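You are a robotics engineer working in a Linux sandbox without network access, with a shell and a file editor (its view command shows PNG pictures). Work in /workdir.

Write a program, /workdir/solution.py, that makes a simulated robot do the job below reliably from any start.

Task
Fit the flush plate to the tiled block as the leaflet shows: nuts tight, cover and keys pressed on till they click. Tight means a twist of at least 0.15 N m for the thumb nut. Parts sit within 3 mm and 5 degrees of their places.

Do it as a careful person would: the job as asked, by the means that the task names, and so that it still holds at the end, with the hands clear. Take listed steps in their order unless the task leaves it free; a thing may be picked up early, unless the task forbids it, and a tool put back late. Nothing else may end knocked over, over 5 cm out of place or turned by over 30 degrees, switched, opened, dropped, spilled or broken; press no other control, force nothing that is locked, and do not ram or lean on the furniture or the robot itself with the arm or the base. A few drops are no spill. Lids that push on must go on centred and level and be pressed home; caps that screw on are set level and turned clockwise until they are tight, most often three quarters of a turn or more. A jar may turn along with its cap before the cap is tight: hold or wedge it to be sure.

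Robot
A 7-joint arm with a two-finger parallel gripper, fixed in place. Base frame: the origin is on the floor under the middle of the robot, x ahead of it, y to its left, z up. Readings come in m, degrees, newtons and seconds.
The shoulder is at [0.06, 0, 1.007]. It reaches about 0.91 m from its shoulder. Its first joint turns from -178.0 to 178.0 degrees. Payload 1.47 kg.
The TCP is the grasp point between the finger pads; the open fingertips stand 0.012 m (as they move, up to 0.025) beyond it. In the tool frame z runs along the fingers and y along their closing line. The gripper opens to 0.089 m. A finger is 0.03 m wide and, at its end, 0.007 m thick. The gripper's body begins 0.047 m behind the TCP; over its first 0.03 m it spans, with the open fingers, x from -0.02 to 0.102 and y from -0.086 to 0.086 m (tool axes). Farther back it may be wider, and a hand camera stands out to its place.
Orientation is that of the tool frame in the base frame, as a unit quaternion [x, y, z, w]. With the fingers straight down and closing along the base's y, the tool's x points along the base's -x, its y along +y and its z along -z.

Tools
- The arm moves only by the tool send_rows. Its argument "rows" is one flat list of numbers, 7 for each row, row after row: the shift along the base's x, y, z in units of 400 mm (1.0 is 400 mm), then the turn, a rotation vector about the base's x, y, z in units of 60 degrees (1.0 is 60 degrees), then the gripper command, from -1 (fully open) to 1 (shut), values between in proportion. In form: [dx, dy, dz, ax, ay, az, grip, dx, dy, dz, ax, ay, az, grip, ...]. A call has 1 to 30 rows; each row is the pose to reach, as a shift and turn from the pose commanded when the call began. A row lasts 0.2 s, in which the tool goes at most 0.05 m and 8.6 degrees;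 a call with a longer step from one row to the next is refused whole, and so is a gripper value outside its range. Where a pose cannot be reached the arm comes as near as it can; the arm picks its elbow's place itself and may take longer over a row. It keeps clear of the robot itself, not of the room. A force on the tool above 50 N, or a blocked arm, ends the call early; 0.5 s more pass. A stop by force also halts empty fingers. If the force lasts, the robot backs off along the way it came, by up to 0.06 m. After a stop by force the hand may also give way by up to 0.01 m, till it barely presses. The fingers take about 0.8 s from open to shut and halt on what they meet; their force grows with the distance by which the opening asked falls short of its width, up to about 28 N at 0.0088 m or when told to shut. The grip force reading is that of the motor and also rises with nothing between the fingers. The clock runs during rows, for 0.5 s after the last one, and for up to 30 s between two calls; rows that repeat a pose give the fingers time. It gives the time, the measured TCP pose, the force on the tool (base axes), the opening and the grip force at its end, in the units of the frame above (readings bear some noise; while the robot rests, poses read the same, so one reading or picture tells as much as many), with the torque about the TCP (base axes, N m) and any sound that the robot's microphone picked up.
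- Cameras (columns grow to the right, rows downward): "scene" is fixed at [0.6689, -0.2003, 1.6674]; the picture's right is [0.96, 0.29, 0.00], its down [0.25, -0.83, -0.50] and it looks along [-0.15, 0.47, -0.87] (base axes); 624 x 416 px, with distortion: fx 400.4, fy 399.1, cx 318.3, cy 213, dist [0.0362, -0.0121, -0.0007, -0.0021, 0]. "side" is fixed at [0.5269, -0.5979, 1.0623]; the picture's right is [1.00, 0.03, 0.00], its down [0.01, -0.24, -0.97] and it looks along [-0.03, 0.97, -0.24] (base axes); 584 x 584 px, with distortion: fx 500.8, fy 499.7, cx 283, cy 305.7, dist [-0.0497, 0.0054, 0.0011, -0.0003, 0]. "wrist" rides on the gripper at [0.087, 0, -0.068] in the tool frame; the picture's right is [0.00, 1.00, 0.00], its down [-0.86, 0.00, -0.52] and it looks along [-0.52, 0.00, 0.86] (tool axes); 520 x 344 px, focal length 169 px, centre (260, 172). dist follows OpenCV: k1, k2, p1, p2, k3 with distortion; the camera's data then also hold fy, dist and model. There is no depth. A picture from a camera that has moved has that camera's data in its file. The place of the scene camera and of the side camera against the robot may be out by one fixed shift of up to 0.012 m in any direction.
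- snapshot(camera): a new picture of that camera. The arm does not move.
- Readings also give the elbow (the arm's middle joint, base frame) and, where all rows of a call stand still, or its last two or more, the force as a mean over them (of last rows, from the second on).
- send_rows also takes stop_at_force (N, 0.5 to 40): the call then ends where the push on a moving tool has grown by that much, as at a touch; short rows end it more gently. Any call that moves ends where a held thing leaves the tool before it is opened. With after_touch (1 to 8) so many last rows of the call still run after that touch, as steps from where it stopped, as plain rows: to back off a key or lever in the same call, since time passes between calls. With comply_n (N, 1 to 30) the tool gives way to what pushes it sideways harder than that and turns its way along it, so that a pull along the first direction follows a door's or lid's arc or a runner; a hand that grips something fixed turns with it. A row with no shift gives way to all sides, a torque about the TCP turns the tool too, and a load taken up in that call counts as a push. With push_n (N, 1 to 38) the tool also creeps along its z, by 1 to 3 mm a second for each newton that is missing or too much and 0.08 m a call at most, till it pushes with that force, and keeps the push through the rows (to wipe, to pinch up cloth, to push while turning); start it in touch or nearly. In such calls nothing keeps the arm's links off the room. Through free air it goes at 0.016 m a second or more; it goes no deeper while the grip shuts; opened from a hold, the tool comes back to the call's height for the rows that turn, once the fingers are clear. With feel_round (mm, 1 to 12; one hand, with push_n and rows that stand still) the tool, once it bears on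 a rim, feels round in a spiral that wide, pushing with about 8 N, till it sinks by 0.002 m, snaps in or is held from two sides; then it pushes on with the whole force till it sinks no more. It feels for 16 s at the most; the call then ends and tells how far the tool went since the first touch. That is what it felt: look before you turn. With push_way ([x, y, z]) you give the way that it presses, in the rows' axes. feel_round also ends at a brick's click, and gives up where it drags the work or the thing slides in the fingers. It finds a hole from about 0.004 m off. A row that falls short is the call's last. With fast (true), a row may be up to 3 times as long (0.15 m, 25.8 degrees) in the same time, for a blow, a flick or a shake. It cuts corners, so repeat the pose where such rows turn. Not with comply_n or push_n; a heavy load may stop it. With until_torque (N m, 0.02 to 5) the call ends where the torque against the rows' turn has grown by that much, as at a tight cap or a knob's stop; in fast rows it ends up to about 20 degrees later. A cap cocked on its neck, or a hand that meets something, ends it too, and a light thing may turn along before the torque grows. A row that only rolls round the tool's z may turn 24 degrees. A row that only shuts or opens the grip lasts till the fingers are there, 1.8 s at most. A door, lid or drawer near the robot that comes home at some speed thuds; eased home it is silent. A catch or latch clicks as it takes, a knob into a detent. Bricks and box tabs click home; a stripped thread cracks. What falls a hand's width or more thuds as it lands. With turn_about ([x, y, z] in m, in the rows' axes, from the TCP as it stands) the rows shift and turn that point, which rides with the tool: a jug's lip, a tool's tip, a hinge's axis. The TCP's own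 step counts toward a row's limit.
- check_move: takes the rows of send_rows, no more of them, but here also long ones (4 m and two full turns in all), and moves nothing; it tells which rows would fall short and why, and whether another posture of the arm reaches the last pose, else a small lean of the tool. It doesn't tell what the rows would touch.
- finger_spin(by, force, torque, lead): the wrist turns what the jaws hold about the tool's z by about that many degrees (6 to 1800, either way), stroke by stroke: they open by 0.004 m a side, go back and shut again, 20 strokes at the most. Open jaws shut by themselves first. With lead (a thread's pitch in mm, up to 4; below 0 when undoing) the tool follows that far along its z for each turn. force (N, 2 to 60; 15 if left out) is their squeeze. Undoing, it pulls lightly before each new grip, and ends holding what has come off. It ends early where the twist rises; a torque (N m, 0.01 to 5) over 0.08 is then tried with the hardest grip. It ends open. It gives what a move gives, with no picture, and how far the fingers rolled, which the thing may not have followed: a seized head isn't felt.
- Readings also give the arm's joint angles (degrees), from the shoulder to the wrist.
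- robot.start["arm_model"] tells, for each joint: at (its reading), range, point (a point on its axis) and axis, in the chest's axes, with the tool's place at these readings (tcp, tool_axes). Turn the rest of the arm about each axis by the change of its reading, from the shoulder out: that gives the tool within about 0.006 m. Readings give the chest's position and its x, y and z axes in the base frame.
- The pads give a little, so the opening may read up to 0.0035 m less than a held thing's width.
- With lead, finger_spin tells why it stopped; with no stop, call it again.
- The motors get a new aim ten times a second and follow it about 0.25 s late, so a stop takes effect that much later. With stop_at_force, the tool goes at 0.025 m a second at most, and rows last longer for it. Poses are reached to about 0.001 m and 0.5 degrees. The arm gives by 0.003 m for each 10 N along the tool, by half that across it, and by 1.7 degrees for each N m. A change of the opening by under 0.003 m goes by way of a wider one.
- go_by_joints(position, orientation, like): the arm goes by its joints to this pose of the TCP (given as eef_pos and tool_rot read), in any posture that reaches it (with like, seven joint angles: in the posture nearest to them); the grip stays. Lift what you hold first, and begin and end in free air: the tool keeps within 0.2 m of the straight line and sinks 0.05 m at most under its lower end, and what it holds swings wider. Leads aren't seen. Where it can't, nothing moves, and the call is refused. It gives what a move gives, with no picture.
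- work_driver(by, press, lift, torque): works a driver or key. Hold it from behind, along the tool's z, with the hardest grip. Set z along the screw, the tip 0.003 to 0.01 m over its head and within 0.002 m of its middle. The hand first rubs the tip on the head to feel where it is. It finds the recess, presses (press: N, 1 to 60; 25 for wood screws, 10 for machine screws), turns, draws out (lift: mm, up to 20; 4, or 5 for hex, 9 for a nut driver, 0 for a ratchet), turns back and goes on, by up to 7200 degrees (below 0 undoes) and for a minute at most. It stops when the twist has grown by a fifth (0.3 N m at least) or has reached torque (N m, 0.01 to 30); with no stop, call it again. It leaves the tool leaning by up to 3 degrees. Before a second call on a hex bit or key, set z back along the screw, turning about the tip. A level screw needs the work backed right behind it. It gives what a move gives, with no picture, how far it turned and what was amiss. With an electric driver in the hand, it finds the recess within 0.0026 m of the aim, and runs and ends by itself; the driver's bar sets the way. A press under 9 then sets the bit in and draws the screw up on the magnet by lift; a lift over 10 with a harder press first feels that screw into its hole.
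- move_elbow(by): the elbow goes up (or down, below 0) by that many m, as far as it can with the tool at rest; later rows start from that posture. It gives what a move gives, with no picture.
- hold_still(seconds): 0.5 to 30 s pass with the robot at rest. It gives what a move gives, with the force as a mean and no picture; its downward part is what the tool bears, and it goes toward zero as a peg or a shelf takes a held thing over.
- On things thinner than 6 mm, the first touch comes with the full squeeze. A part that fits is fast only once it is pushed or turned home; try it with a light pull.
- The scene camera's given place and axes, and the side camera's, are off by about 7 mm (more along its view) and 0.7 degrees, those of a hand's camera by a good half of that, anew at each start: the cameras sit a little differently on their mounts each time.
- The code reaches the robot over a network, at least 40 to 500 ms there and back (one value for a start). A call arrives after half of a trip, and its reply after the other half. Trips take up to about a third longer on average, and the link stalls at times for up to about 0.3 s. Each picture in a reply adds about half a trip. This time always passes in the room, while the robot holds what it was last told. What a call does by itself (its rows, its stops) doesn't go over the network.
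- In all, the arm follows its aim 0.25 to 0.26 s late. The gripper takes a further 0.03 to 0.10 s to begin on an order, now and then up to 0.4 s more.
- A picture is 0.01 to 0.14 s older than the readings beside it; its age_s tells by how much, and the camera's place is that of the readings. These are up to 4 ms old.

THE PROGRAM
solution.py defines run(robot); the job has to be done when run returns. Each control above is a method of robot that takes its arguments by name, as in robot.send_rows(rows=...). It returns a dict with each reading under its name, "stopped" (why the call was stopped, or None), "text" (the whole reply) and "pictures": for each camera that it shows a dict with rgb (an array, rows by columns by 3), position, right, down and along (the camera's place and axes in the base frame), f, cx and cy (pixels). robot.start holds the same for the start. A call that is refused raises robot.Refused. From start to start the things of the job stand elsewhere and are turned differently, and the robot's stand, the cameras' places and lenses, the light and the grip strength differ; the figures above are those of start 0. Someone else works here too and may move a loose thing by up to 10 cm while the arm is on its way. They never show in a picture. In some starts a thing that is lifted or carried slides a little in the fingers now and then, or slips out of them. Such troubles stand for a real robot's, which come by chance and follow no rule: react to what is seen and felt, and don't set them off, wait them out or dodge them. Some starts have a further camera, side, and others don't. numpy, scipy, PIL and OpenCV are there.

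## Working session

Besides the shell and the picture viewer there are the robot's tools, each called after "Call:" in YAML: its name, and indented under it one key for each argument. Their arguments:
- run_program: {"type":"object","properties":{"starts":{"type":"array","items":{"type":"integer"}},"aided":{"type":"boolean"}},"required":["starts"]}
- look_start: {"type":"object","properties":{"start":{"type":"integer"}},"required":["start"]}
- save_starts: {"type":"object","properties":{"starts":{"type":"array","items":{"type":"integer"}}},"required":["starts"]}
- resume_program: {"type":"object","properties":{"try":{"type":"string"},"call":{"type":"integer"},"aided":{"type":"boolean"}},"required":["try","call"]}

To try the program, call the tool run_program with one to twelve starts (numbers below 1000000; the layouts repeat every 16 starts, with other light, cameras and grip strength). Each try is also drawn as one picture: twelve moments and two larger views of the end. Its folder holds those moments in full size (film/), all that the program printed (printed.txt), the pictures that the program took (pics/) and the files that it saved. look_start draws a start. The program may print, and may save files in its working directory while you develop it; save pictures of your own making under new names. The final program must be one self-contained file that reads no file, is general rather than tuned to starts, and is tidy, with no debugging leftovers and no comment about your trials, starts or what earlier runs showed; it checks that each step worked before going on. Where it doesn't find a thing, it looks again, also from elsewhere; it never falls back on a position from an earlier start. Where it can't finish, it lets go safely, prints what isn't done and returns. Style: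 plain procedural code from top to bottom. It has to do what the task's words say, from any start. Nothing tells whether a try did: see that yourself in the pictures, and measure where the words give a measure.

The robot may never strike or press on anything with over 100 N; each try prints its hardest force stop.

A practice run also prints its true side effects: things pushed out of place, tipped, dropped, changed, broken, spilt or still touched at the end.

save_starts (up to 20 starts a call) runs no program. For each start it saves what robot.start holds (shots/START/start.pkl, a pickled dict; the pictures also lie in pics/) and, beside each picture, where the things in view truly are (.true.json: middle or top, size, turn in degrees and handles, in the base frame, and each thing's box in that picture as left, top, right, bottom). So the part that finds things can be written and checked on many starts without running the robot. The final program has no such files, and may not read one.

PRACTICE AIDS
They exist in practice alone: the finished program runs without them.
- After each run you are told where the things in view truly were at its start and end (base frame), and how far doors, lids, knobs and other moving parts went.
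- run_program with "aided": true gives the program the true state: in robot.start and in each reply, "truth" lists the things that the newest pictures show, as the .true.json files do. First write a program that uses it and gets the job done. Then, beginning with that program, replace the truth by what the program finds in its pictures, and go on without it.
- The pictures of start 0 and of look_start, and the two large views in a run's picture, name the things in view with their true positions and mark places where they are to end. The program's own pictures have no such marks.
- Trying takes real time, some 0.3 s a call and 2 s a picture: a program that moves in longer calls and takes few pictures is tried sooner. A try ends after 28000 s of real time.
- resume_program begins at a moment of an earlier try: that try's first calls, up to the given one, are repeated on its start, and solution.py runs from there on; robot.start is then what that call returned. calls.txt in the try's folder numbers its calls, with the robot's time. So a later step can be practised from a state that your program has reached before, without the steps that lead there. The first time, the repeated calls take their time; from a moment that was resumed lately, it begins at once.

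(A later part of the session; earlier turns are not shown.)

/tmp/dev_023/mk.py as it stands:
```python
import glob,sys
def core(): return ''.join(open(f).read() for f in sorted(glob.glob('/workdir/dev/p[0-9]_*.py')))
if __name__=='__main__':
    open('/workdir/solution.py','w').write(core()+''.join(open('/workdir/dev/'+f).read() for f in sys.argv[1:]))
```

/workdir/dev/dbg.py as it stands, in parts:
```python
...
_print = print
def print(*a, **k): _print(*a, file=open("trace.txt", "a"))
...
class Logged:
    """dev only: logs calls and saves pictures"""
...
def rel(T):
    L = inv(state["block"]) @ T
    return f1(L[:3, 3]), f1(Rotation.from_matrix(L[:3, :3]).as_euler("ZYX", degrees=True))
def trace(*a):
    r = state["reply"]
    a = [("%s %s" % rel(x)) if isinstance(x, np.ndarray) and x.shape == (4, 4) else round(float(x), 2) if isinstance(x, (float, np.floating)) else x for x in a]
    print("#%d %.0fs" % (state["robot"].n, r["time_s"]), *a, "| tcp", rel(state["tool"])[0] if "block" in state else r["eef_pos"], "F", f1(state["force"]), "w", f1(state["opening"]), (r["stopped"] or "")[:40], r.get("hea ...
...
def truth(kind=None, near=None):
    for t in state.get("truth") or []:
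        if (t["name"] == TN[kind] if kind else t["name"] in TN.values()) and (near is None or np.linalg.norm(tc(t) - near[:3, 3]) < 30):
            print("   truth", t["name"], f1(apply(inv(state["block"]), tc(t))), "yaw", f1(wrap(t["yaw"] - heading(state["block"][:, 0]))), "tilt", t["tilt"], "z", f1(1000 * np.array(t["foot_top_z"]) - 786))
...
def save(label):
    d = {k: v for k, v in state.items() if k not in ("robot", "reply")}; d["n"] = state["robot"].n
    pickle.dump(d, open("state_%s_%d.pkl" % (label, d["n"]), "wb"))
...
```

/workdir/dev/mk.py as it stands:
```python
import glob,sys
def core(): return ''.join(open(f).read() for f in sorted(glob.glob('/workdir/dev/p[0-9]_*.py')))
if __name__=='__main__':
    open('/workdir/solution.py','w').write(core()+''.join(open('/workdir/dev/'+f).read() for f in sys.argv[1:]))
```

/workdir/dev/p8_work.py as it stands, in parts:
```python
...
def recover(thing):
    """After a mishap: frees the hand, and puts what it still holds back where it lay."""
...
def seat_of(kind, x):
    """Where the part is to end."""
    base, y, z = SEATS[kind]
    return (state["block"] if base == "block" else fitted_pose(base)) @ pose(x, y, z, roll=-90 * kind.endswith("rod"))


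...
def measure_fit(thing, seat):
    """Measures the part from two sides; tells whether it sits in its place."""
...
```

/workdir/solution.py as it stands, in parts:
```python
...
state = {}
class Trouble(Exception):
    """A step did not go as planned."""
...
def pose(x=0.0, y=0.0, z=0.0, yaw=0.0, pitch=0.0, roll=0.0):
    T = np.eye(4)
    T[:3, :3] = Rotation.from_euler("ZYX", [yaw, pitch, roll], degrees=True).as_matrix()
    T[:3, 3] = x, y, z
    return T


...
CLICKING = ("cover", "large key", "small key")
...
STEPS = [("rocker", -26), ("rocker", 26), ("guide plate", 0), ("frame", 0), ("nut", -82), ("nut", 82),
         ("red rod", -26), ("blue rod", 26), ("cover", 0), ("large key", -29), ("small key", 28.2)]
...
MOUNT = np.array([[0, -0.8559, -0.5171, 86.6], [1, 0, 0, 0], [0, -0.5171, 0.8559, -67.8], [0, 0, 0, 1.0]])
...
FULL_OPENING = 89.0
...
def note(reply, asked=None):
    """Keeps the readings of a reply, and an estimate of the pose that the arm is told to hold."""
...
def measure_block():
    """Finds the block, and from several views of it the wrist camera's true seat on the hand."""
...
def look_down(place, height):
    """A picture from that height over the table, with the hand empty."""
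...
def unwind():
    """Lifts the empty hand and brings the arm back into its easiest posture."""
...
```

```bash
cd /workdir/dev; cat p8_work.py dbg.py x6.py x7.py x8.py; cat tq.sh tr.sh an.py crop.py lay4.py t30.py
```

```text
# ---------------------------------------------------------------- taking and carrying

def least_match(kind):
    """The share of a part's outline that a picture must show where the part is thought to be."""
    return 0.55 if kind in LARGE else 0.4


def drawn_back(T, distance):
    """The tool pose that far above T, in a direction along the pads."""
    return shifted(T, *(distance * unit((0, 0, 1) - T[:3, 1] * T[2, 1])))


def hover(thing, plan):
    """Brings the open hand to just over the place where it is to grip."""
    state["grip"] = plan["width"] + 2 * plan["spare"]
    travel(drawn_back(thing["pose"] @ plan["pose"], 28), within=3)


def refit(thing, views):
    """Measures the thing in all the views; the newest one must still show it there."""
    kind = thing["kind"]
    if kind.endswith("rod"):
        quality, T = max(spot_rods(views, kind, thing["pose"][:3, 3], 30), key=lambda one: one[0], default=(0, thing["pose"]))
        rest = floor_at(T[:3, 3], kind) + HEIGHTS[kind]
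        T = shifted(T, z=(rest - T[2, 3]) * (abs(rest - T[2, 3]) < 2.5))
    else:
        slack = (3, 3, 2, 2, 2, 0 if kind == "nut" else 3)
        T, quality = fit_thing(views, kind, thing["pose"], slack, (8, 5, 3, 2, 1.5, 1.5))
        quality = min(quality, fit_thing(views[-1:], kind, T, (0.01,) * 6, (1.5, 1.5))[1])
    trace("refit", kind, T, quality); truth(kind, T)
    if quality < least_match(kind):
        raise Trouble("the %s is not where it was" % kind)
    thing["pose"] = T if lean(T) > (5.5 if kind.endswith("rod") else 4) else pose(*T[:3, 3], heading(T[:, 0]))


def take(thing, view, goals):
    """Measures the thing from further sides and grips it; gives the plan that it follows."""
    kind, views = thing["kind"], [view]
    if kind.endswith("rod"):
        views.append(look_across(thing))
        refit(thing, views)
    hover(thing, choose_plan(thing, goals))
    views.append(snapshot())
    if share_in_sight(state["tool"], thing, views[-1]) > 0.4:
        refit(thing, views)
    plan = choose_plan(thing, goals)
    trace("plan", plan["final"], plan["cost"], plan["width"], plan["spare"], f1(hand_angles(inv(state["block"]) @ thing["pose"] @ plan["pose"])), f1(apply(plan["pose"], (0, 0, finger_length(plan["width"])))), plan["goal"])
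    thing["failed"].append(plan["pose"])
    hover(thing, plan)
    target = thing["pose"] @ plan["pose"]
    go_exactly(drawn_back(target, 16))
    feel_to(target, 5)
    if state["tool"][2, 3] > target[2, 3] + 1:
        feel_to(target, 4)
    trace("down", target)
    if gap(state["tool"], target)[0] > 3:
        raise Trouble("the fingers met something beside the %s" % kind)
    set_opening(0)
    if not (plan["width"] - 4 if plan["final"] else 3.5) < state["opening"] < plan["width"] + (2.5 if plan["final"] else 5):
        raise Trouble("the fingers did not close on the %s" % kind)
    seat = inv(plan["pose"])
    x, _, z = (inv(state["tool"]) @ thing["pose"] - seat)[:3, 3]
    state.update(held=(thing, shifted(seat, x, 0, z)), width=state["opening"], taken_at=state["tool"])
    if plan["final"] and not kind.endswith("rod") and see_hold()[1] < least_match(kind):
        raise Trouble("the fingers do not hold the %s as planned" % kind)
    if plan["final"]:
        thing["failed"].pop()
    return plan


def held_pose():
    return state["tool"] @ state["held"][1]


def tool_for(T):
    """The tool pose that puts the held thing at T."""
    return T @ inv(state["held"][1])


def still_gripped():
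    return state["opening"] > state["width"] - 3


def see_hold():
    """The held thing's pose in the tool's frame as a new picture shows it, and how well it matches."""
    thing, seat = state["held"]
    view = snapshot()
    axes = view["tool"] @ pose(*seat[:3, 3])
    slack = (1, 0.3, 2, 0.3, 3, 0.3)
    fits = []
    for slide in (0, 4, 8, -4):
        T, quality = fit_thing([view], thing["kind"], view["tool"] @ pose(z=slide) @ seat, slack, (6, 4, 3, 2, 1.5, 1.5), axes)
        fits.append((quality - gap(T, view["tool"] @ seat)[0] / 40, quality, T))
        if fits[-1][0] > 0.7:
            break
    _, quality, T = max(fits, key=lambda fit: fit[0])
    trace("hold q", quality, "shift", f1((inv(view["tool"]) @ T - seat)[:3, 3]), "turn", f1(Rotation.from_matrix((inv(view["tool"]) @ T @ inv(seat))[:3, :3]).as_rotvec(degrees=True)), *held_truth(thing, view["tool"] @ seat))
    return inv(view["tool"]) @ T, quality


def check_hold():
    """Makes sure that the thing is still in the fingers, and notes it if it has slid there."""
    thing, seat = state["held"]
    kind = thing["kind"]
    if not still_gripped():
        raise Trouble("the %s slipped out of the fingers" % kind)
    seen, quality = see_hold()
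    if quality < least_match(kind):
        raise Trouble("the %s has moved too far in the fingers" % kind)
    across = np.linalg.norm(np.cross((seen - seat)[:3, 3], unit(seat[:3, 3] - MOUNT[:3, 3])))
    if across > 0.8 or gap(seen, seat)[1] > (1 if kind in LARGE else 3):
        state["held"] = thing, seen
        trace("SLID", across)


def lift(height=14.0):
    go(shifted(state["aim"], z=height), stride=7)


def let_go(spare=3.0):
    state["held"][0]["pose"] = held_pose()
    state["held"] = None
    set_opening(state["width"] + 2 * spare)
    go_by_joints(shifted(state["tool"], z=12), state["reply"]["joint angles"])
    go(shifted(state["aim"], z=14))


def set_down(tool, place):
    """Lowers the held thing till it touches near that tool pose, and leaves it lying at place."""
    thing = state["held"][0]
    if gap(state["tool"], tool)[0] > 3:
        lift()
        travel(shifted(tool, z=20), within=3)
        feel_to(shifted(tool, z=-4), 3)
    trace("set down", held_pose())
    let_go()
    thing["pose"] = place


def recover(thing):
    """After a mishap: frees the hand, and puts what it still holds back where it lay."""
    note(state["robot"].hold_still(seconds=0.5))
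    if state["held"] and still_gripped():
        set_down(state["taken_at"], thing["pose"])
    elif state["held"]:
        place, start = held_pose()[:3, 3], thing["pose"][:3, 3]
        state["held"] = None
        thing["way"] = list(np.linspace(start, place, int(np.linalg.norm(place - start) / 150) + 1, endpoint=False))
        thing["pose"] = pose(*place[:2], floor_at(place, thing["kind"]) + HEIGHTS[thing["kind"]])
        lift(25)
    else:
        set_opening(min(max(state["grip"], state["opening"] + 5), FULL_OPENING))
        lift(30)


# ---------------------------------------------------------------- fitting the parts

def fitted_pose(kind):
    """The measured pose of a fitted part, level and facing the same way as the block."""
    local = inv(state["block"]) @ poses_of(kind)[0]
    return state["block"] @ pose(local[0, 3], local[1, 3], 0, wrap(2 * heading(local[:, 0])) / 2)


def seat_of(kind, x):
    """Where the part is to end."""
    base, y, z = SEATS[kind]
    return (state["block"] if base == "block" else fitted_pose(base)) @ pose(x, y, z, roll=-90 * kind.endswith("rod"))


def goals_for(kind, seat):
    """The poses at which the hand may leave the part, each with a cost."""
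    if kind.endswith("rod"):
        return [(pose(*seat[:2, 3], seat[2, 3] + rise, azimuth(seat[:3, 3]) + 90 + yaw, 0, -90), abs(abs(yaw) - 85) / 10 + rise / 3)
                for yaw in (70, 85, 100, -70, -85, -100) for rise in (2, 16, 20, 24)]
    if kind == "nut":
        return [(seat @ pose(z=6, yaw=yaw), 0) for yaw in range(0, 360, 60)]
    return [(seat @ pose(yaw=yaw), 0) for yaw in range(0, 360, SYMMETRY[kind])]


def insert(kind, goal):
    """Lowers the held part into its place; where it catches, it lifts it, looks and feels again."""
    entry, enough = ENTRIES[kind]
    lift()
    travel(tool_for(shifted(goal, z=entry + 8)), within=3)
    for attempt in range(4):
        check_hold()
        go_exactly(tool_for(shifted(goal, z=entry + 1.5)))
        feel_to(tool_for(shifted(goal, z=-1.5)), 5)
        trace("lowered", held_pose())
        if attempt and held_pose()[2, 3] - goal[2, 3] > enough:
            push(6, 0.4, feel_round=2 + attempt)
            trace("felt", held_pose(), state["reply"]["text"].split("chest axes")[1][50:200].replace("\n", " "))
        if held_pose()[2, 3] - goal[2, 3] <= enough and still_gripped():
            return
        go(tool_for(shifted(goal, z=entry + 6)), stride=5)
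    raise Trouble("the %s does not go into its place" % kind)


def insert_rod(goal):
    """Lowers the held rod into its hole; where the tip lands beside the hole, it probes close by."""
    over = shifted(goal, z=state["block"][2, 3] + 41 - goal[2, 3])
    lift()
    travel(tool_for(shifted(over, z=6)), within=3)
    for along, across in ((0, 0), (2.5, 0), (-2.5, 0), (0, 2), (0, -2), (5, 0), (-5, 0)):
        aside = along * goal[:3, 2] + across * goal[:3, 0]
        go_exactly(tool_for(shifted(over, *aside)))
        feel_to(tool_for(shifted(goal, *aside + (0, 0, -1.5))), 3)
        trace("lowered", held_pose(), along, across)
        if not still_gripped():
            raise Trouble("the rod slipped out of the fingers")
        if held_pose()[2, 3] - state["block"][2, 3] < 33 or held_pose()[2, 3] < goal[2, 3] + 1:
            if along or across:
                feel_to(tool_for(shifted(goal, *aside / 2)), 3)
            return
    raise Trouble("the rod does not go into its hole")


def press(point, force):
    """Presses on a point with the tips of the shut fingers."""
    T = hand(point + (0, 0, finger_length(0)), heading(state["block"][:, 1]))
    state["grip"] = 0
    travel(shifted(T, z=14), within=3)
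    go_exactly(shifted(T, z=2.5))
    push(min(force, 4), 1.2)
    push(force)
    trace("pressed", force)
    go(shifted(T, z=14), stride=7)


def clicked():
    return 2 * sum(sound in ("snap", "click") for sound in state["sounds"]) > len(state["sounds"])


def click_on(kind, seat):
    """Presses the part till it is heard to click."""
    for x, force in ((0, 6), (0, 10), (-12, 12), (12, 12), (0, 16)):
        if not clicked():
            press(apply(seat, (3.1 + 7 * x if kind == "cover" else x, 0, 0)), force + 4 * (kind == "cover"))
    if not clicked():
        raise Trouble("the %s does not click on" % kind)


def screw_down():
    """Turns the held nut down its stud till the twist has reached its mark twice in a row."""
    state["held"][0]["pose"] = held_pose()
    state["held"], tight = None, 0
    for _ in range(8):
        reply = note(state["robot"].finger_spin(by=90 if tight else 1440, force=15, torque=NUT_TORQUE, lead=1.0))
        state["grip"] = 34
        trace("spun", reply["fingers rolled"], f1(hand_angles(state["tool"])), reply["joint angles"][6])
        if reply["stopped"] and "twist" not in reply["stopped"]:
            break
        tight = tight + 1 if reply["stopped"] and (abs(reply["fingers rolled"]) < 30 or not tight) else 0
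        if tight == 2:
            return lift(25)
    raise Trouble("the nut does not get tight")


def misfit(thing, seat):
    """How far the part is from its seat: across, upward, and in its angle."""
    kind = thing["kind"]
    off = inv(seat) @ thing["pose"]
    shift = (thing["pose"] - seat)[:3, 3]
    if kind.endswith("rod"):
        angle = np.degrees(np.arccos(np.clip(off[1, 1], -1, 1)))
    else:
        half = SYMMETRY[kind] / 2
        angle = max(lean(off), abs((heading(off[:, 0]) + half) % (2 * half) - half))
    return np.linalg.norm(shift[:2]), shift[2], angle


def measure_fit(thing, seat):
    """Measures the part from two sides; tells whether it sits in its place."""
    kind = thing["kind"]
    views = [snapshot()]
    state["grip"] = FULL_OPENING
    travel(camera_on(seat[:3, 3], 150, azimuth(seat[:3, 3]) + 40, 20))
    views.append(snapshot())
    slack = (2, 4, 2, 0.5, 0, 0.5) if kind.endswith("rod") else (2, 2, 3, 3, 3, 0 if kind == "nut" else 2)
    fits = [fit_thing(views, kind, start, slack, (5, 3, 2, 1.5, 1.5)) for start in (seat, thing["pose"])]
    thing["pose"], quality = max(fits, key=lambda fit: fit[1])
    across, up, angle = misfit(thing, seat)
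    trace("measured", kind, thing["pose"], quality, "off", across, up, angle); truth(kind, seat)
    return quality > 0.5 and np.hypot(across, up) < (2.9 if kind.endswith("rod") else 2.2) and angle < 4


def put_in(kind, goal, seat):
    """Brings the held part to its seat and leaves it there."""
    state["sounds"] = []
    if kind.endswith("rod"):
        insert_rod(goal)
    elif kind != "nut" or np.linalg.norm((held_pose() - seat)[:2, 3]) > 4:
        insert(kind, goal)
    if kind == "nut":
        return screw_down()
    if kind == "cover":
        push(10)
    let_go()


def fit_once(thing, seat):
    """One go at fitting the part; tells whether it then sits in its place."""
    kind, fell = thing["kind"], "way" in thing
    view = locate(thing)
    across, up, angle = misfit(thing, seat)
    if kind == "nut" or not fell or across > 2.5 or up > 6 or angle > 6:
        plan = take(thing, view, goals_for(kind, seat))
        if not plan["final"]:
            set_down(tool_for(plan["goal"]), plan["goal"])
            thing["failed"] = []
            return False
        put_in(kind, plan["goal"], seat)
    if kind in CLICKING:
        click_on(kind, seat)
    return measure_fit(thing, seat)


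def fit_part(kind, x):
    """Does one step of the leaflet, and tries again where something goes wrong."""
    loose = [thing for thing in state["things"] if thing["kind"] == kind and not thing["settled"]]
    thing = min(loose, key=lambda thing: np.inf if thing["pose"] is None else gap(thing["pose"], seat_of(kind, x))[0])
    reason, shaken = "the %s does not sit in its place" % kind, False
    for attempt in range(10):
        try:
            if shaken:
                recover(thing)
                shaken = False
            if attempt in (3, 6):
                recheck_block()
            if fit_once(thing, seat_of(kind, x)):
                thing["settled"] = True
                return
        except (Trouble, state["robot"].Refused) as trouble:
            reason, shaken = str(trouble), True
            trace("TROUBLE", reason); truth(kind); give_up_early(reason)
    raise Trouble(reason)


def set_up(robot):
    start = robot.start
    kinds = ["board", "board", "holder"] + [kind for kind, _ in STEPS]
    state.update(robot=robot, arm=start["arm_model"], chest=pose(*(1000 * np.array(start["chest position"]))), mount=MOUNT,
                 calibrated=False, grip=FULL_OPENING, offsets=[np.zeros(3)], held=None, sounds=[],
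                 things=[{"kind": kind, "pose": None, "settled": False, "failed": []} for kind in kinds])
    note(start)


import pickle, time, traceback
_print = print
def print(*a, **k): _print(*a, file=open("trace.txt", "a"))
KEEP = ("mount", "calibrated", "block", "table", "grey", "tool", "aim", "grip", "opening", "things", "offsets", "held", "arm", "chest", "width")
RNG = np.random.default_rng()
class Logged:
    """dev only: logs calls and saves pictures"""
    def __init__(self, robot):
        self.robot, self.start, self.Refused, self.n = robot, robot.start, robot.Refused, 0
    def __getattr__(self, name):
        def call(**kw):
            try:
                if name == "send_rows" and state.get("inject") and state["held"] and len(kw["rows"]) > 41 and "stop_at_force" not in kw:
                    rows = np.array(kw["rows"]).reshape(-1, 7); state["inject"] -= 1
                    k = RNG.integers(1, len(rows)); rows = rows[:k + 3]; rows[k:, 6] = max(-1, 1 - 2 * (state["opening"] + 7) / 89)
                    self.robot.send_rows(rows=rows.ravel().tolist()); self.n += 1
                    r = dict(self.robot.send_rows(rows=[0, 0, 0, 0, 0, 0, 1.0]), stopped="INJECTED drop at row %d of %d" % (k, len(kw["rows"]) // 7))
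                else:
                    r = getattr(self.robot, name)(**kw)
            except self.Refused as e:
                open("log.txt", "a").write("REFUSED %s %s\n" % (name, e)); raise
            self.n += 1
            short = {k: (len(v) // 7 if k == "rows" else v) for k, v in kw.items()}
            with open("log.txt", "a") as f:
                f.write("#%d %s %s [%s]\n" % (self.n, name, short, state.get("tag")))
                if name != "snapshot":
                    f.write("   " + r["text"].split("truth")[0].replace("\n", " | ")[:1100] + "\n")
            if "heard" in r["text"]: print("   HEARD", self.n, name, r.get("heard"))
            if name == "snapshot":
                state["truth"] = r.get("truth")
                rec = dict(n=self.n, pic=r["pictures"][kw["camera"]], w=state["opening"], truth=r.get("truth"), tag=state.get("tag"), t=state["reply"]["time_s"], eef=state["reply"]["eef_pos"],
                           st={k: v for k, v in state.items() if k in KEEP})
                self.k = getattr(self.__dict__.get("kk"), "real", 0); self.kk = self.k + 1
                with open("shots%02d.pkl" % (self.k // 50), "ab") as f: pickle.dump(rec, f)
            return r
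        return call
def f1(v): return np.round(np.asarray(v, float), 1).tolist()
def rel(T):
    L = inv(state["block"]) @ T
    return f1(L[:3, 3]), f1(Rotation.from_matrix(L[:3, :3]).as_euler("ZYX", degrees=True))
def trace(*a):
    r = state["reply"]
    a = [("%s %s" % rel(x)) if isinstance(x, np.ndarray) and x.shape == (4, 4) else round(float(x), 2) if isinstance(x, (float, np.floating)) else x for x in a]
    print("#%d %.0fs" % (state["robot"].n, r["time_s"]), *a, "| tcp", rel(state["tool"])[0] if "block" in state else r["eef_pos"], "F", f1(state["force"]), "w", f1(state["opening"]), (r["stopped"] or "")[:40], r.get("heard", ""))
TN={"rocker":"rocker","guide plate":"guide plate","frame":"mounting frame","nut":"thumb nut","red rod":"push rod","blue rod":"push rod","cover":"cover plate","large key":"large flush key","small key":"small flush key"}
def tc(t): return 1000 * np.array(t["centre"]) + np.mean(state["offsets"], 0)
def truth(kind=None, near=None):
    for t in state.get("truth") or []:
        if (t["name"] == TN[kind] if kind else t["name"] in TN.values()) and (near is None or np.linalg.norm(tc(t) - near[:3, 3]) < 30):
            print("   truth", t["name"], f1(apply(inv(state["block"]), tc(t))), "yaw", f1(wrap(t["yaw"] - heading(state["block"][:, 0]))), "tilt", t["tilt"], "z", f1(1000 * np.array(t["foot_top_z"]) - 786))
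def held_truth(thing, T):
    k = thing["kind"]
    mid = apply(T, {"rocker": (0, 0, -8), "guide plate": (0, 0, 3.1), "frame": (0, 0, 3.5), "nut": (0, 0, -5.5), "cover": (0, 0, -11.9)}.get(k, (0, 14, 0) if "rod" in k else (0, 0, -8)))
    ts = [t for t in state.get("truth") or [] if t["name"] == TN[k]]
    if not ts: return ()
    t = min(ts, key=lambda t: np.linalg.norm(tc(t) - mid))
    return "TRUE", f1(state["tool"][:3, :3].T @ (tc(t) - mid)), "tilt", t["tilt"]
def give_up_early(reason):
    state.setdefault("troubles", []).append((state.get("step"), reason[:60]))
    if state["troubles"].count(state["troubles"][-1]) >= 3: raise RuntimeError("thrice: " + reason)
def save(label):
    d = {k: v for k, v in state.items() if k not in ("robot", "reply")}; d["n"] = state["robot"].n
    pickle.dump(d, open("state_%s_%d.pkl" % (label, d["n"]), "wb"))
def begin(robot, resume=None):
    robot = Logged(robot)
    if resume:
        state.update(pickle.load(open("/workdir/runs/" + resume, "rb")), robot=robot); robot.n = state["n"]
        aim = state["aim"]
        note(robot.start if "eef_pos" in robot.start else robot.hold_still(seconds=0.5), aim)
    else:
        set_up(robot)
RESUME = None
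SKIP = ("nut",)
def run(robot):
    begin(robot, RESUME)
    try:
        if not RESUME:
            trace("block q", measure_block())
            survey()
            print("survey:", *["%s %s;" % (t["kind"], rel(t["pose"])[0] if t["pose"] is not None else None) for t in state["things"]])
            state["step"] = 0
        while state["step"] < len(STEPS):
            kind, x = STEPS[state["step"]]; state["tag"] = kind; save("step%d" % state["step"])
            if kind not in SKIP: fit_part(kind, x)
            state["step"] += 1
        look_down(state["block"][:3, 3], 260); trace("END"); truth()
        _print("ALL DONE", state.get("troubles"))
    except Exception:
        print(traceback.format_exc()[-700:]); _print("FAILED step", state.get("step"), traceback.format_exc()[-150:], state.get("troubles"))
def run(robot):
    begin(robot)
    out = []
    try:
        trace("block q", measure_block())
        survey()
        for step, (kind, x) in enumerate(STEPS):
            state.update(step=step, tag=kind); save("step%d" % step)
            if step == 4: continue
            state["inject"] = int(RNG.random() < 0.7); trace("STEP", step, kind, state["inject"])
            try:
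                fit_part(kind, x)
            except (Trouble, RuntimeError) as e:
                trace("STEPFAIL", step, str(e)); out.append(step); state["inject"] = 0
                if state["held"]: recover(state["held"][0])
                if kind in LARGE: break
                for t in state["things"]:
                    if t["kind"] == kind and not t["settled"] and t["pose"] is None: t.update(settled=True, pose=state["block"] @ pose(0, 300, -80))
        look_down(state["block"][:3, 3], 260); trace("END"); truth()
    except Exception:
        print(traceback.format_exc()[-900:]); _print("CRASH", state.get("step"), traceback.format_exc()[-100:])
    _print("failed steps", out)
# rod practice: take a rod, leave it somewhere awkward, find it and take it again
def awkward(thing, mode):
    B = state["block"]; kind = thing["kind"]
    for _ in range(300):
        if mode == "gap":
            T = B @ pose(RNG.uniform(138, 156), RNG.uniform(-90, 100), -24 + RNG.uniform(0, 25), RNG.uniform(0, 360), 0, RNG.uniform(-10, 10))
        elif mode == "stand":
            T = B @ pose(*[(RNG.uniform(138, 152), RNG.uniform(-90, 90)), (RNG.uniform(190, 330), RNG.uniform(-130, -60)), (RNG.uniform(-100, 100), RNG.uniform(-140, -106))][RNG.integers(3)], RNG.uniform(0, 50), RNG.uniform(0, 360), 0, RNG.uniform(-60, -10))
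        else:
            H = poses_of("holder")[0] @ pose(20 * RNG.choice([-1, 1]), 0, 7, roll=-90)
            goals = goals_for(kind, H); g = goals[RNG.integers(len(goals))][0]; T = g
        tool = tool_for(T)
        if posture_cost(tool, 14, (3,), obstacles(thing))[0] < np.inf and posture_for(tool) is not None and clearance(apply(T, surface(kind)), obstacles(thing)) > (-99 if mode == "holder" else 1): break
    else:
        raise Trouble("no awkward place")
    lift()
    if mode == "holder":
        travel(shifted(tool, z=30), within=3); go_exactly(shifted(tool, z=22)); feel_to(tool, 3)
    else:
        travel(tool, within=3)
    trace("LEAVE", mode, held_pose())
    place = held_pose()[:3, 3]; state["held"] = None
    set_opening(26); lift(40)
    thing["way"] = []; thing["pose"] = pose(*place[:2], floor_at(place, kind) + 7)
def run(robot):
    begin(robot)
    res = []
    try:
        trace("block q", measure_block()); survey(); save("step0")
        rods = [t for t in state["things"] if t["kind"].endswith("rod")]
        for cycle, mode in enumerate(MODES):
            thing = rods[cycle % 2 if len(rods) > 1 else 0]; kind = thing["kind"]; state.update(tag=kind, step=cycle); save("c%d" % cycle)
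            seat = state["block"] @ pose(26, 0, 7, roll=-90); n = 0; shaken = False
            trace("STEP", cycle, kind, 0)
            try:
                for attempt in range(7):
                    try:
                        if shaken: recover(thing); shaken = False
                        plan = take(thing, locate(thing), goals_for(kind, seat))
                        if plan["final"]:
                            awkward(thing, mode); break
                        set_down(tool_for(plan["goal"]), plan["goal"]); thing["failed"] = []
                    except (Trouble, state["robot"].Refused) as e:
                        shaken = True; n += 1; trace("TROUBLE", str(e)); truth(kind); give_up_early(str(e))
                else: raise RuntimeError("attempts")
                res.append("%d/%d" % (n, attempt))
            except RuntimeError as e:
                trace("STEPFAIL", cycle, str(e)); res.append("FAIL"); rods.remove(thing)
                if state["held"]: recover(thing)
                if not rods: break
    except Exception:
        print(traceback.format_exc()[-900:]); _print("CRASH", traceback.format_exc()[-200:])
    _print(*res)
MODES = ["gap", "stand", "gap", "holder", "stand", "gap", "gap", "stand", "gap", "gap"]
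#!/bin/bash
# tq.sh run pattern n : compact trace, without tool readings
sed -n "/$2/,\$p" /workdir/runs/$1/trace.txt | grep -v "${5:-fallen?\|upright?}" | head -${3:-20} | sed 's/ | tcp.*\] w / w/; s/\.0\([],]\)/\1/g; s/, /,/g; s/the arm did not get where it was sent//; s/ [0-9]*s / /; s/ z \[.*//' | cut -c1-${4:-170}
#!/bin/bash
# tr.sh run pattern n : trace lines from the first match on
sed -n "/$2/,\$p" /workdir/runs/$1/trace.txt | head -${3:-20} | sed 's/ | tcp/ |/; s/\.0\([],]\)/\1/g; s/, /,/g' | cut -c1-${4:-210}
# one line a step: troubles and where the thing truly was after each
import sys,re,glob
for d in sorted(glob.glob('/workdir/runs/%s*'%sys.argv[1])):
    L=open(d+'/trace.txt').read().split('\n'); out=[]; cur=None
    for i,l in enumerate(L):
        m=re.match(r'#(\d+) \d+s STEP (\d+) (\D+) (\d)',l)
        if m: cur=[ '%s #%s %s:'%(d[-2:],m.group(1),m.group(3))]; out.append(cur)
        if cur is None: continue
        m=re.match(r'#(\d+) \d+s TROUBLE (.*?) \|',l)
        if m:
            t=m.group(2); t=re.sub(r'the arm did not get where it was sent \(|the (red rod|blue rod|rocker|nut|guide plate|frame|cover|large key|small key) ?|INJECTED | at row|; the commanded.*','',t)
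            cur.append('#%s %s;'%(m.group(1),t[:38]))
        m=re.match(r'#(\d+) \d+s fallen (.*?) \|',l)
        if m: cur.append('F' if m.group(2)!='None' else 'f')
        if ' STEPFAIL ' in l: cur.append('**FAIL**')
        if 'BY ROWS' in l: cur.append('ROWS')
    for c in out:
        if len(c)>1 and (len(sys.argv)<3 or len(c)>2): print(*c)
# crop.py run:n[:kind] ... : zoomed crops round the thing at work, plain and tinted, with its model
from dv import *
ims=[]; cache={}
for a in sys.argv[1:]:
    run,n,*k=a.split(':'); S=cache.setdefault(run,None) or shots(run); cache[run]=S
    s=min(S,key=lambda s:abs(s['n']-int(n))); v=V(s); kind=k[0].replace('_',' ') if k else s['tag']
    t=[t for t in state['things'] if t['kind']==kind and t['pose'] is not None]; t=([x for x in t if not x['settled']] or t)[0]; T=t['pose']
    c=project(v,apply(T,[(0,10 if 'rod' in kind else 0,0)]))[0]; R=45 if kind not in LARGE else 140; z=270/(2*R)
    M=np.array([[z,0,135-z*c[0]],[0,z,135-z*c[1]]]); col=[]
    for w in [v]+([tinted(v,kind)] if kind in TINTS else []):
        im=cv2.warpAffine(bgr(dict(rgb=w['rgb']*(1 if w is v else 3.6))),M,(270,270),flags=cv2.INTER_CUBIC)
        if w is not v or kind not in TINTS:
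            for p in project(v,apply(T,(silhouette(v,T,ROD,1) if 'rod' in kind else OUTLINES[kind])[:,:3])): cv2.circle(im,tuple((M@np.r_[p,1]).round().astype(int).tolist()),0,(0,255,255),-1)
        col.append(im)
    cv2.putText(col[0],'%s %d'%(run[-2:],s['n']),(3,16),0,.6,(0,255,255),1); ims.append(np.vstack(col))
cv2.imwrite('/tmp/a.png',grid(ims,min(len(ims),6)))
from dv import *
import copy
BASE=pickle.load(open(glob.glob('/workdir/runs/025_start48/state_step0*')[0],'rb'))
LAY=pickle.load(open('/workdir/dev/layouts.pkl','rb'))
def layout(k):
    B,things=copy.deepcopy(LAY[k]); state.update(BASE); state.update(block=B,things=things,table=740.,held=None)
    for t in things: t.update(failed=[],settled=False)
    return things
def seat(kind,x): return state['block']@pose(x,SEATS[kind][1],SEATS[kind][2],roll=-90*kind.endswith('rod'))
def upto(things,i):
    for k,x in STEPS[:i]:
        t=[t for t in things if t['kind']==k and not t['settled']]
        if t: t[0].update(settled=True,pose=seat(k,x))
def desc(th,p):
    T=th['pose']@p['pose']; a=hand_angles(inv(state['block'])@T)
    return '%s%.0f'%('' if p['final'] else 'S',p['cost'])+('' if p['final'] else '(w%d sp%.0f ypr%s tip%s)'%(p['width'],p['spare'],np.round(a).astype(int).tolist(),np.round(apply(inv(th['pose'])@T,(0,0,finger_length(p['width']))),0).astype(int).tolist())).replace(' ',' ').replace(', ',',')
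if __name__=='__main__':
  for k in map(int,sys.argv[1:]):
    things=layout(k); out=[]
    for kind,x in STEPS:
        loose=[t for t in things if t['kind']==kind and not t['settled']]; S=seat(kind,x)
        if not loose: out.append(kind+':MISSING'); continue
        th=min(loose,key=lambda t:gap(t['pose'],S)[0]); t0=time.time()
        try: r=desc(th,choose_plan(th,goals_for(kind,S)))
        except Trouble: r='FAIL%s'%(rel(th['pose']),)
        out.append(kind[:3]+':'+r+('(%.0fs)'%(time.time()-t0) if time.time()-t0>3 else ''))
        th.update(pose=S,settled=True)
    print(k,*out,flush=True)
from dv import *
S={s['n']:s for s in shots('027_start72')}
s=S[24]; state.update(s['st'])
for t in state['things']: print(t['kind'],rel(t['pose']))
th=[t for t in state['things'] if t['kind']=='red rod'][0]
th['pose']=state['block']@pose(139,57.1,-39,-28.9)
g=moving_grips(th); print(len(g)); boxes=obstacles(th)
r=[]
for x in g:
    T=th['pose']@x['pose']; r.append((clearance(apply(T,hand_points(x['width']+5)),boxes),x['cost'],x['width'],f1(hand_angles(inv(state['block'])@T)),f1(apply(inv(state['block'])@T,(0,0,25))),posture_for(T) is not None))
r.sort(key=lambda a:-a[0])
for a in r[:12]: print(*[round(float(v),1) if isinstance(v,float) else v for v in a])
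```

```bash
cd /workdir/dev; cat dv.py ed.py; (OMP_NUM_THREADS=1 timeout 500 python3 lay4.py 0 1 2 3 4 5 6 7 > /tmp/l1.txt 2>&1 &); OMP_NUM_THREADS=1 timeout 500 python3 lay4.py 8 9 10 11 12 13 14 15 > /tmp/l2.txt 2>&1; sleep 5; cat /tmp/l1.txt /tmp/l2.txt; OMP_NUM_THREADS=1 python3 t30.py | tail -13
```

```text
import mk,pickle,json,time,glob,sys
exec(mk.core())
np.set_printoptions(precision=2,suppress=True,linewidth=200)
def shots(run):
    out=[]
    for name in sorted(glob.glob(f'/workdir/runs/{run}/shots*.pkl')):
      with open(name,'rb') as f:
        while True:
            try: out.append(pickle.load(f))
            except EOFError: break
    return out
def up(im,k): return cv2.resize(im,None,fx=k,fy=k,interpolation=cv2.INTER_CUBIC)
def bgr(v): return np.ascontiguousarray(np.clip(v['rgb'],0,255).astype(np.uint8)[:,:,::-1])
def grid(ims,n):
    h=max(i.shape[0] for i in ims); w=max(i.shape[1] for i in ims)
    ims=[cv2.copyMakeBorder(i,0,h-i.shape[0],0,w-i.shape[1],cv2.BORDER_CONSTANT) for i in ims]
    while len(ims)%n: ims.append(np.zeros_like(ims[0]))
    return np.vstack([np.hstack(ims[i:i+n]) for i in range(0,len(ims),n)])
def V(s,st=None):
    state.update(st or s['st']); return make_view(s['pic'],s['w'])
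def f1(v): return np.round(np.asarray(v, float), 1).tolist()
def rel(T,B=None):
    L = inv(state["block"] if B is None else B) @ T
    return f1(L[:3, 3]), f1(Rotation.from_matrix(L[:3, :3]).as_euler("ZYX", degrees=True))
NAMES={'rocker':'rocker','push rod':'rod','guide plate':'guide plate','mounting frame':'frame','thumb nut':'nut','cover plate':'cover','large flush key':'large key','small flush key':'small key','rocker board':'board','key board':'board'}
def truths(S):
    T={}
    for s in S:
        for t in s['truth'] or []:
            if t['name'] in NAMES: T[t['name'],tuple(t['centre'])]=t
    return list(T.values())
def tpose(t):
    c=np.array(t['centre'])*1000
    if t['name']=='push rod': return pose(*c,t['yaw'],0,-(t['tilt']-90))@pose(0,-14,0)
    k=NAMES[t['name']]; foot=t['foot_top_z'][0]*1000
    z={'guide plate':foot+4.7,'frame':foot+4,'board':749}.get(k,t['foot_top_z'][1]*1000)
    return pose(c[0],c[1],z,t['yaw'])
def draw(im,v,T,E,k=1,col=(0,0,255)):
    for p in project(v,apply(T,E[:,:3])): cv2.circle(im,tuple(((p+.5)*k).round().astype(int).tolist()),1 if k>1 else 0,col,-1)
VERB=[False]
def trace(*a):
    if VERB[0]: print('   ',*[rel(x) if isinstance(x,np.ndarray) and x.shape==(4,4) else round(float(x),2) if isinstance(x,(float,np.floating)) else x for x in a])
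    return []
def truth(*a): pass
def held_truth(*a): return ()
def sub(f,a,b,n=1):
    s=open(f).read(); assert s.count(a)>=1,(f,a)
    assert n!=1 or s.count(a)==1,(f,a,s.count(a))
    open(f,'w').write(s.replace(a,b))
def between(f,a,b,new):
    s=open(f).read(); i=s.index(a); j=s.index(b,i) if b else len(s); open(f,'w').write(s[:i]+new+s[j:])
0 roc:10 roc:10 gui:8 fra:9 nut:8 nut:S28(w24 sp6 ypr[0,36,0] tip[1,6,1])(7s) red:19 blu:18 cov:9 lar:11 sma:11
1 roc:10 roc:14 gui:8 fra:9 nut:8 nut:8 red:17 blu:19 cov:9 lar:10 sma:S27(w37 sp6 ypr[67,18,0] tip[0,1,-7])
2 roc:10 roc:9 gui:8 fra:9 nut:8 nut:S23(w24 sp6 ypr[90,0,0] tip[2,-5,-7])(6s) red:S33(w6 sp6 ypr[124,0,0] tip[0,26,-1])(4s) blu:17 cov:9 lar:10 sma:11
3 roc:9 roc:14 gui:8 fra:9 nut:8 nut:8 red:S33(w14 sp6 ypr[5,0,0] tip[0,0,4])(5s) blu:S31(w6 sp6 ypr[104,0,0] tip[0,26,-4])(4s) cov:9 lar:11 sma:11
4 roc:9 roc:9 gui:8 fra:9 nut:8 nut:S26(w24 sp6 ypr[0,18,0] tip[0,-8,-3])(6s) red:S32(w14 sp6 ypr[-31,18,0] tip[0,-5,-1])(4s) blu:18 cov:9 lar:11 sma:11
5 roc:S22(w16 sp6 ypr[81,0,0] tip[0,-2,-11])(5s) roc:9 gui:8 fra:9 nut:S22(w24 sp6 ypr[38,0,0] tip[-1,1,-7])(5s) nut:8 red:S30(w14 sp6 ypr[29,0,0] tip[0,0,-4])(3s) blu:18 cov:9 lar:11 sma:12
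6 roc:10 roc:9 gui:8 fra:9 nut:S24(w24 sp6 ypr[53,18,0] tip[-2,0,-3])(5s) nut:8 red:19 blu:S32(w14 sp6 ypr[64,0,0] tip[0,-6,-4])(4s) cov:9 lar:11 sma:11
7 roc:11 roc:10 gui:8 fra:9 nut:S26(w24 sp6 ypr[51,36,0] tip[4,2,-2])(5s) nut:8 red:17 blu:18 cov:9 lar:11 sma:10
8 roc:11 roc:11 gui:8 fra:9 nut:8 nut:8 red:S37(w14 sp4 ypr[156,0,0] tip[-6,0,4])(9s) blu:S36(w6 sp4 ypr[151,0,0] tip[0,35,-1])(5s) cov:9 lar:10 sma:10
9 roc:S22(w16 sp6 ypr[72,0,0] tip[0,-1,-11])(4s) roc:11 gui:8 fra:9 nut:13 nut:8 red:S32(w6 sp4 ypr[14,0,0] tip[0,29,-4])(4s) blu:19 cov:9 lar:11 sma:11
10 roc:9 roc:11 gui:8 fra:9 nut:17 nut:8 red:17 blu:18 cov:9 lar:11 sma:S28(w37 sp6 ypr[-24,18,0] tip[0,-1,-7])
11 roc:9 roc:13 gui:8 fra:9 nut:8 nut:8 red:18 blu:S34(w14 sp6 ypr[16,0,0] tip[-6,0,4])(4s) cov:9 lar:11 sma:10
12 roc:12 roc:9 gui:8 fra:9 nut:8 nut:S31(w24 sp6 ypr[148,36,0] tip[0,0,0])(12s) red:S31(w14 sp6 ypr[47,18,0] tip[0,-5,-1])(4s) blu:S28(w14 sp6 ypr[44,0,0] tip[0,-1,-4])(4s) cov:9 lar:11 sma:11
13 roc:11 roc:9 gui:8 fra:10 nut:S26(w24 sp6 ypr[48,36,0] tip[-1,4,-2])(5s) nut:8 red:S32(w14 sp6 ypr[-173,0,0] tip[0,11,-1])(5s) blu:S39(w15 sp6 ypr[0,0,0] tip[-11,-1,4])(14s) cov:9 lar:10 sma:11
14 roc:9 roc:11 gui:8 fra:9 nut:S26(w24 sp6 ypr[0,18,0] tip[-8,3,-3])(8s) nut:S26(w24 sp6 ypr[41,36,0] tip[5,0,-2])(5s) red:S31(w14 sp6 ypr[37,0,0] tip[0,0,-4])(4s) blu:S35(w14 sp2 ypr[151,0,0] tip[0,8,-4])(5s) cov:10 lar:10 sma:10
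15 roc:12 roc:12 gui:8 fra:9 nut:S22(w24 sp6 ypr[56,0,0] tip[0,-1,-7])(6s) nut:8 red:S30(w14 sp6 ypr[52,0,0] tip[0,0,-4])(4s) blu:S31(w14 sp6 ypr[32,0,0] tip[0,0,-4])(4s) cov:9 lar:S28(w51 sp6 ypr[70,18,0] tip[0,1,-7])(3s) sma:11
5546
5.7 21.6 17 [1.1, 0.0, -0.0] [152.0, 57.8, -35.5] True
5.7 21.8 17 [-0.0, 0.0, -0.0] [152.1, 57.6, -35.5] True
5.7 25.8 17 [180.0, 0.0, -0.0] [153.6, 57.6, -35.5] True
5.7 17.9 17 [-178.9, 0.0, -0.0] [151.1, 57.8, -35.5] True
5.6 17.5 17 [180.0, 0.0, -0.0] [150.6, 57.6, -35.5] True
4.1 16.4 17 [-0.0, 0.0, -0.0] [149.1, 57.6, -35.5] True
3.6 16.3 17 [1.1, 0.0, -0.0] [149.0, 57.8, -35.5] True
2.7 19.7 15 [-13.9, 0.0, -0.0] [152.3, 53.7, -35.5] True
2.7 15.7 17 [-178.9, 0.0, -0.0] [148.1, 57.8, -35.5] True
2.6 15.4 17 [180.0, 0.0, -0.0] [147.6, 57.6, -35.5] True
2.3 19.6 16 [166.1, 0.0, -0.0] [152.1, 54.0, -35.5] True
1.1 14.5 17 [-0.0, 0.0, -0.0] [146.1, 57.6, -35.5] True
```

```bash
cd /workdir/dev; python3 - <<'E'
from ed import *
s=open('p8_work.py').read()
i=s.index('def set_up(robot):')
open('p8_work.py','w').write(s[:i])
open('p9_run.py','w').write('''def check_again(kind, x):
    """Measures a clicked part once more at the end; a key that has come off is fitted again."""
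    thing = next(thing for thing in state["things"] if thing["kind"] == kind)
    seat = seat_of(kind, x)
    look_down(seat[:3, 3], 230)
    if measure_fit(thing, seat):
        return
    if kind == "cover":
        raise Trouble("the cover has not stayed in its place")
    thing.update(settled=False, way=[])
    fit_part(kind, x)


# ---------------------------------------------------------------- the job

def set_up(robot):
    start = robot.start
    kinds = ["board", "board", "holder"] + [kind for kind, _ in STEPS]
    state.update(robot=robot, arm=start["arm_model"], chest=pose(*(1000 * np.array(start["chest position"]))), mount=MOUNT,
                 calibrated=False, grip=FULL_OPENING, offsets=[np.zeros(3)], held=None, sounds=[],
                 things=[{"kind": kind, "pose": None, "settled": False, "failed": []} for kind in kinds])
    note(start)


def withdraw():
    """Puts down what the hand still holds, and leaves the empty hand high over the table."""
    try:
        if state["held"]:
            recover(state["held"][0])
        if state["calibrated"]:
            unwind()
    except (Trouble, state["robot"].Refused) as trouble:
        print("The hand could not be drawn back: %s." % trouble)


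def run(robot):
    set_up(robot)
    left = list(STEPS)
    try:
        measure_block()
        survey()
        while left:
            fit_part(*left[0])
            del left[0]
        for kind, x in STEPS:
            if kind in CLICKING:
                check_again(kind, x)
        print("The flush plate is fitted.")
    except Exception as trouble:
        print("Stopped: %s. Not done: %s." % (trouble, ", ".join(kind for kind, _ in left) or "the last check"))
    withdraw()
''')
open('x9.py','w').write('''

_run, _fit_part, _survey = run, fit_part, survey
def fit_part(kind, x):
    state.update(step=state.get("step", -1) + 1, tag=kind); save("step%d" % state["step"]); trace("STEP", state["step"], kind, 0)
    try:
        _fit_part(kind, x)
    except BaseException:
        print(traceback.format_exc()[-900:]); trace("STEPFAIL", kind); raise
def survey():
    _survey()
    print("survey:", *["%s %s;" % (t["kind"], rel(t["pose"])[0] if t["pose"] is not None else None) for t in state["things"]])
def give_up_early(reason):
    state.setdefault("troubles", []).append((state.get("step"), reason[:40]))
    if state["troubles"].count(state["troubles"][-1]) >= 5: raise RuntimeError("five times: " + reason)
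def run(robot):
    _run(Logged(robot))
    trace("END"); truth()
    _print(open("trace.txt").read().count("BY ROWS"), [l for l in open("trace.txt") if l.startswith(("Stopped", "The "))], state.get("troubles"))
''')
open('mk.py','w').write('''import ast,glob,sys
DEV=('trace','truth','give_up_early')
def core(): return ''.join(open(f).read() for f in sorted(glob.glob('/workdir/dev/p[0-9]_*.py')))
def tidy():
    src=core(); drop=set(); keep=set()
    for node in ast.walk(ast.parse(src)):
        if isinstance(node,ast.Expr) and isinstance(node.value,ast.Call) and getattr(node.value.func,'id','') in DEV:
            drop|=set(range(node.lineno,node.end_lineno+1))
    out=''.join(l for i,l in enumerate(src.splitlines(True),1) if i not in drop)
    ast.parse(out); assert not any(w+'(' in out for w in DEV+('f1','held_truth'))
    return out
if __name__=='__main__':
    open('/workdir/solution.py','w').write(core()+''.join(open('/workdir/dev/'+f).read() for f in sys.argv[1:]) if sys.argv[1:] else tidy())
''')
E
python3 mk.py; wc /workdir/solution.py; python3 -m pyflakes /workdir/solution.py 2>&1 | head; python3 mk.py dbg.py x9.py; python3 -c "
import ast;ast.parse(open('/workdir/solution.py').read())"; ls /workdir/runs | tail -5; df -h /workdir | tail -1; du -sh /workdir/runs; nproc
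```

```text
 1621 10173 75052 /workdir/solution.py
python3.13: No module named pyflakes
025_start59
025_start60
025_start61
025_start62
027_start72
/dev/vda        252G  2.3G   79G   3% /
876M	/workdir/runs
2
```

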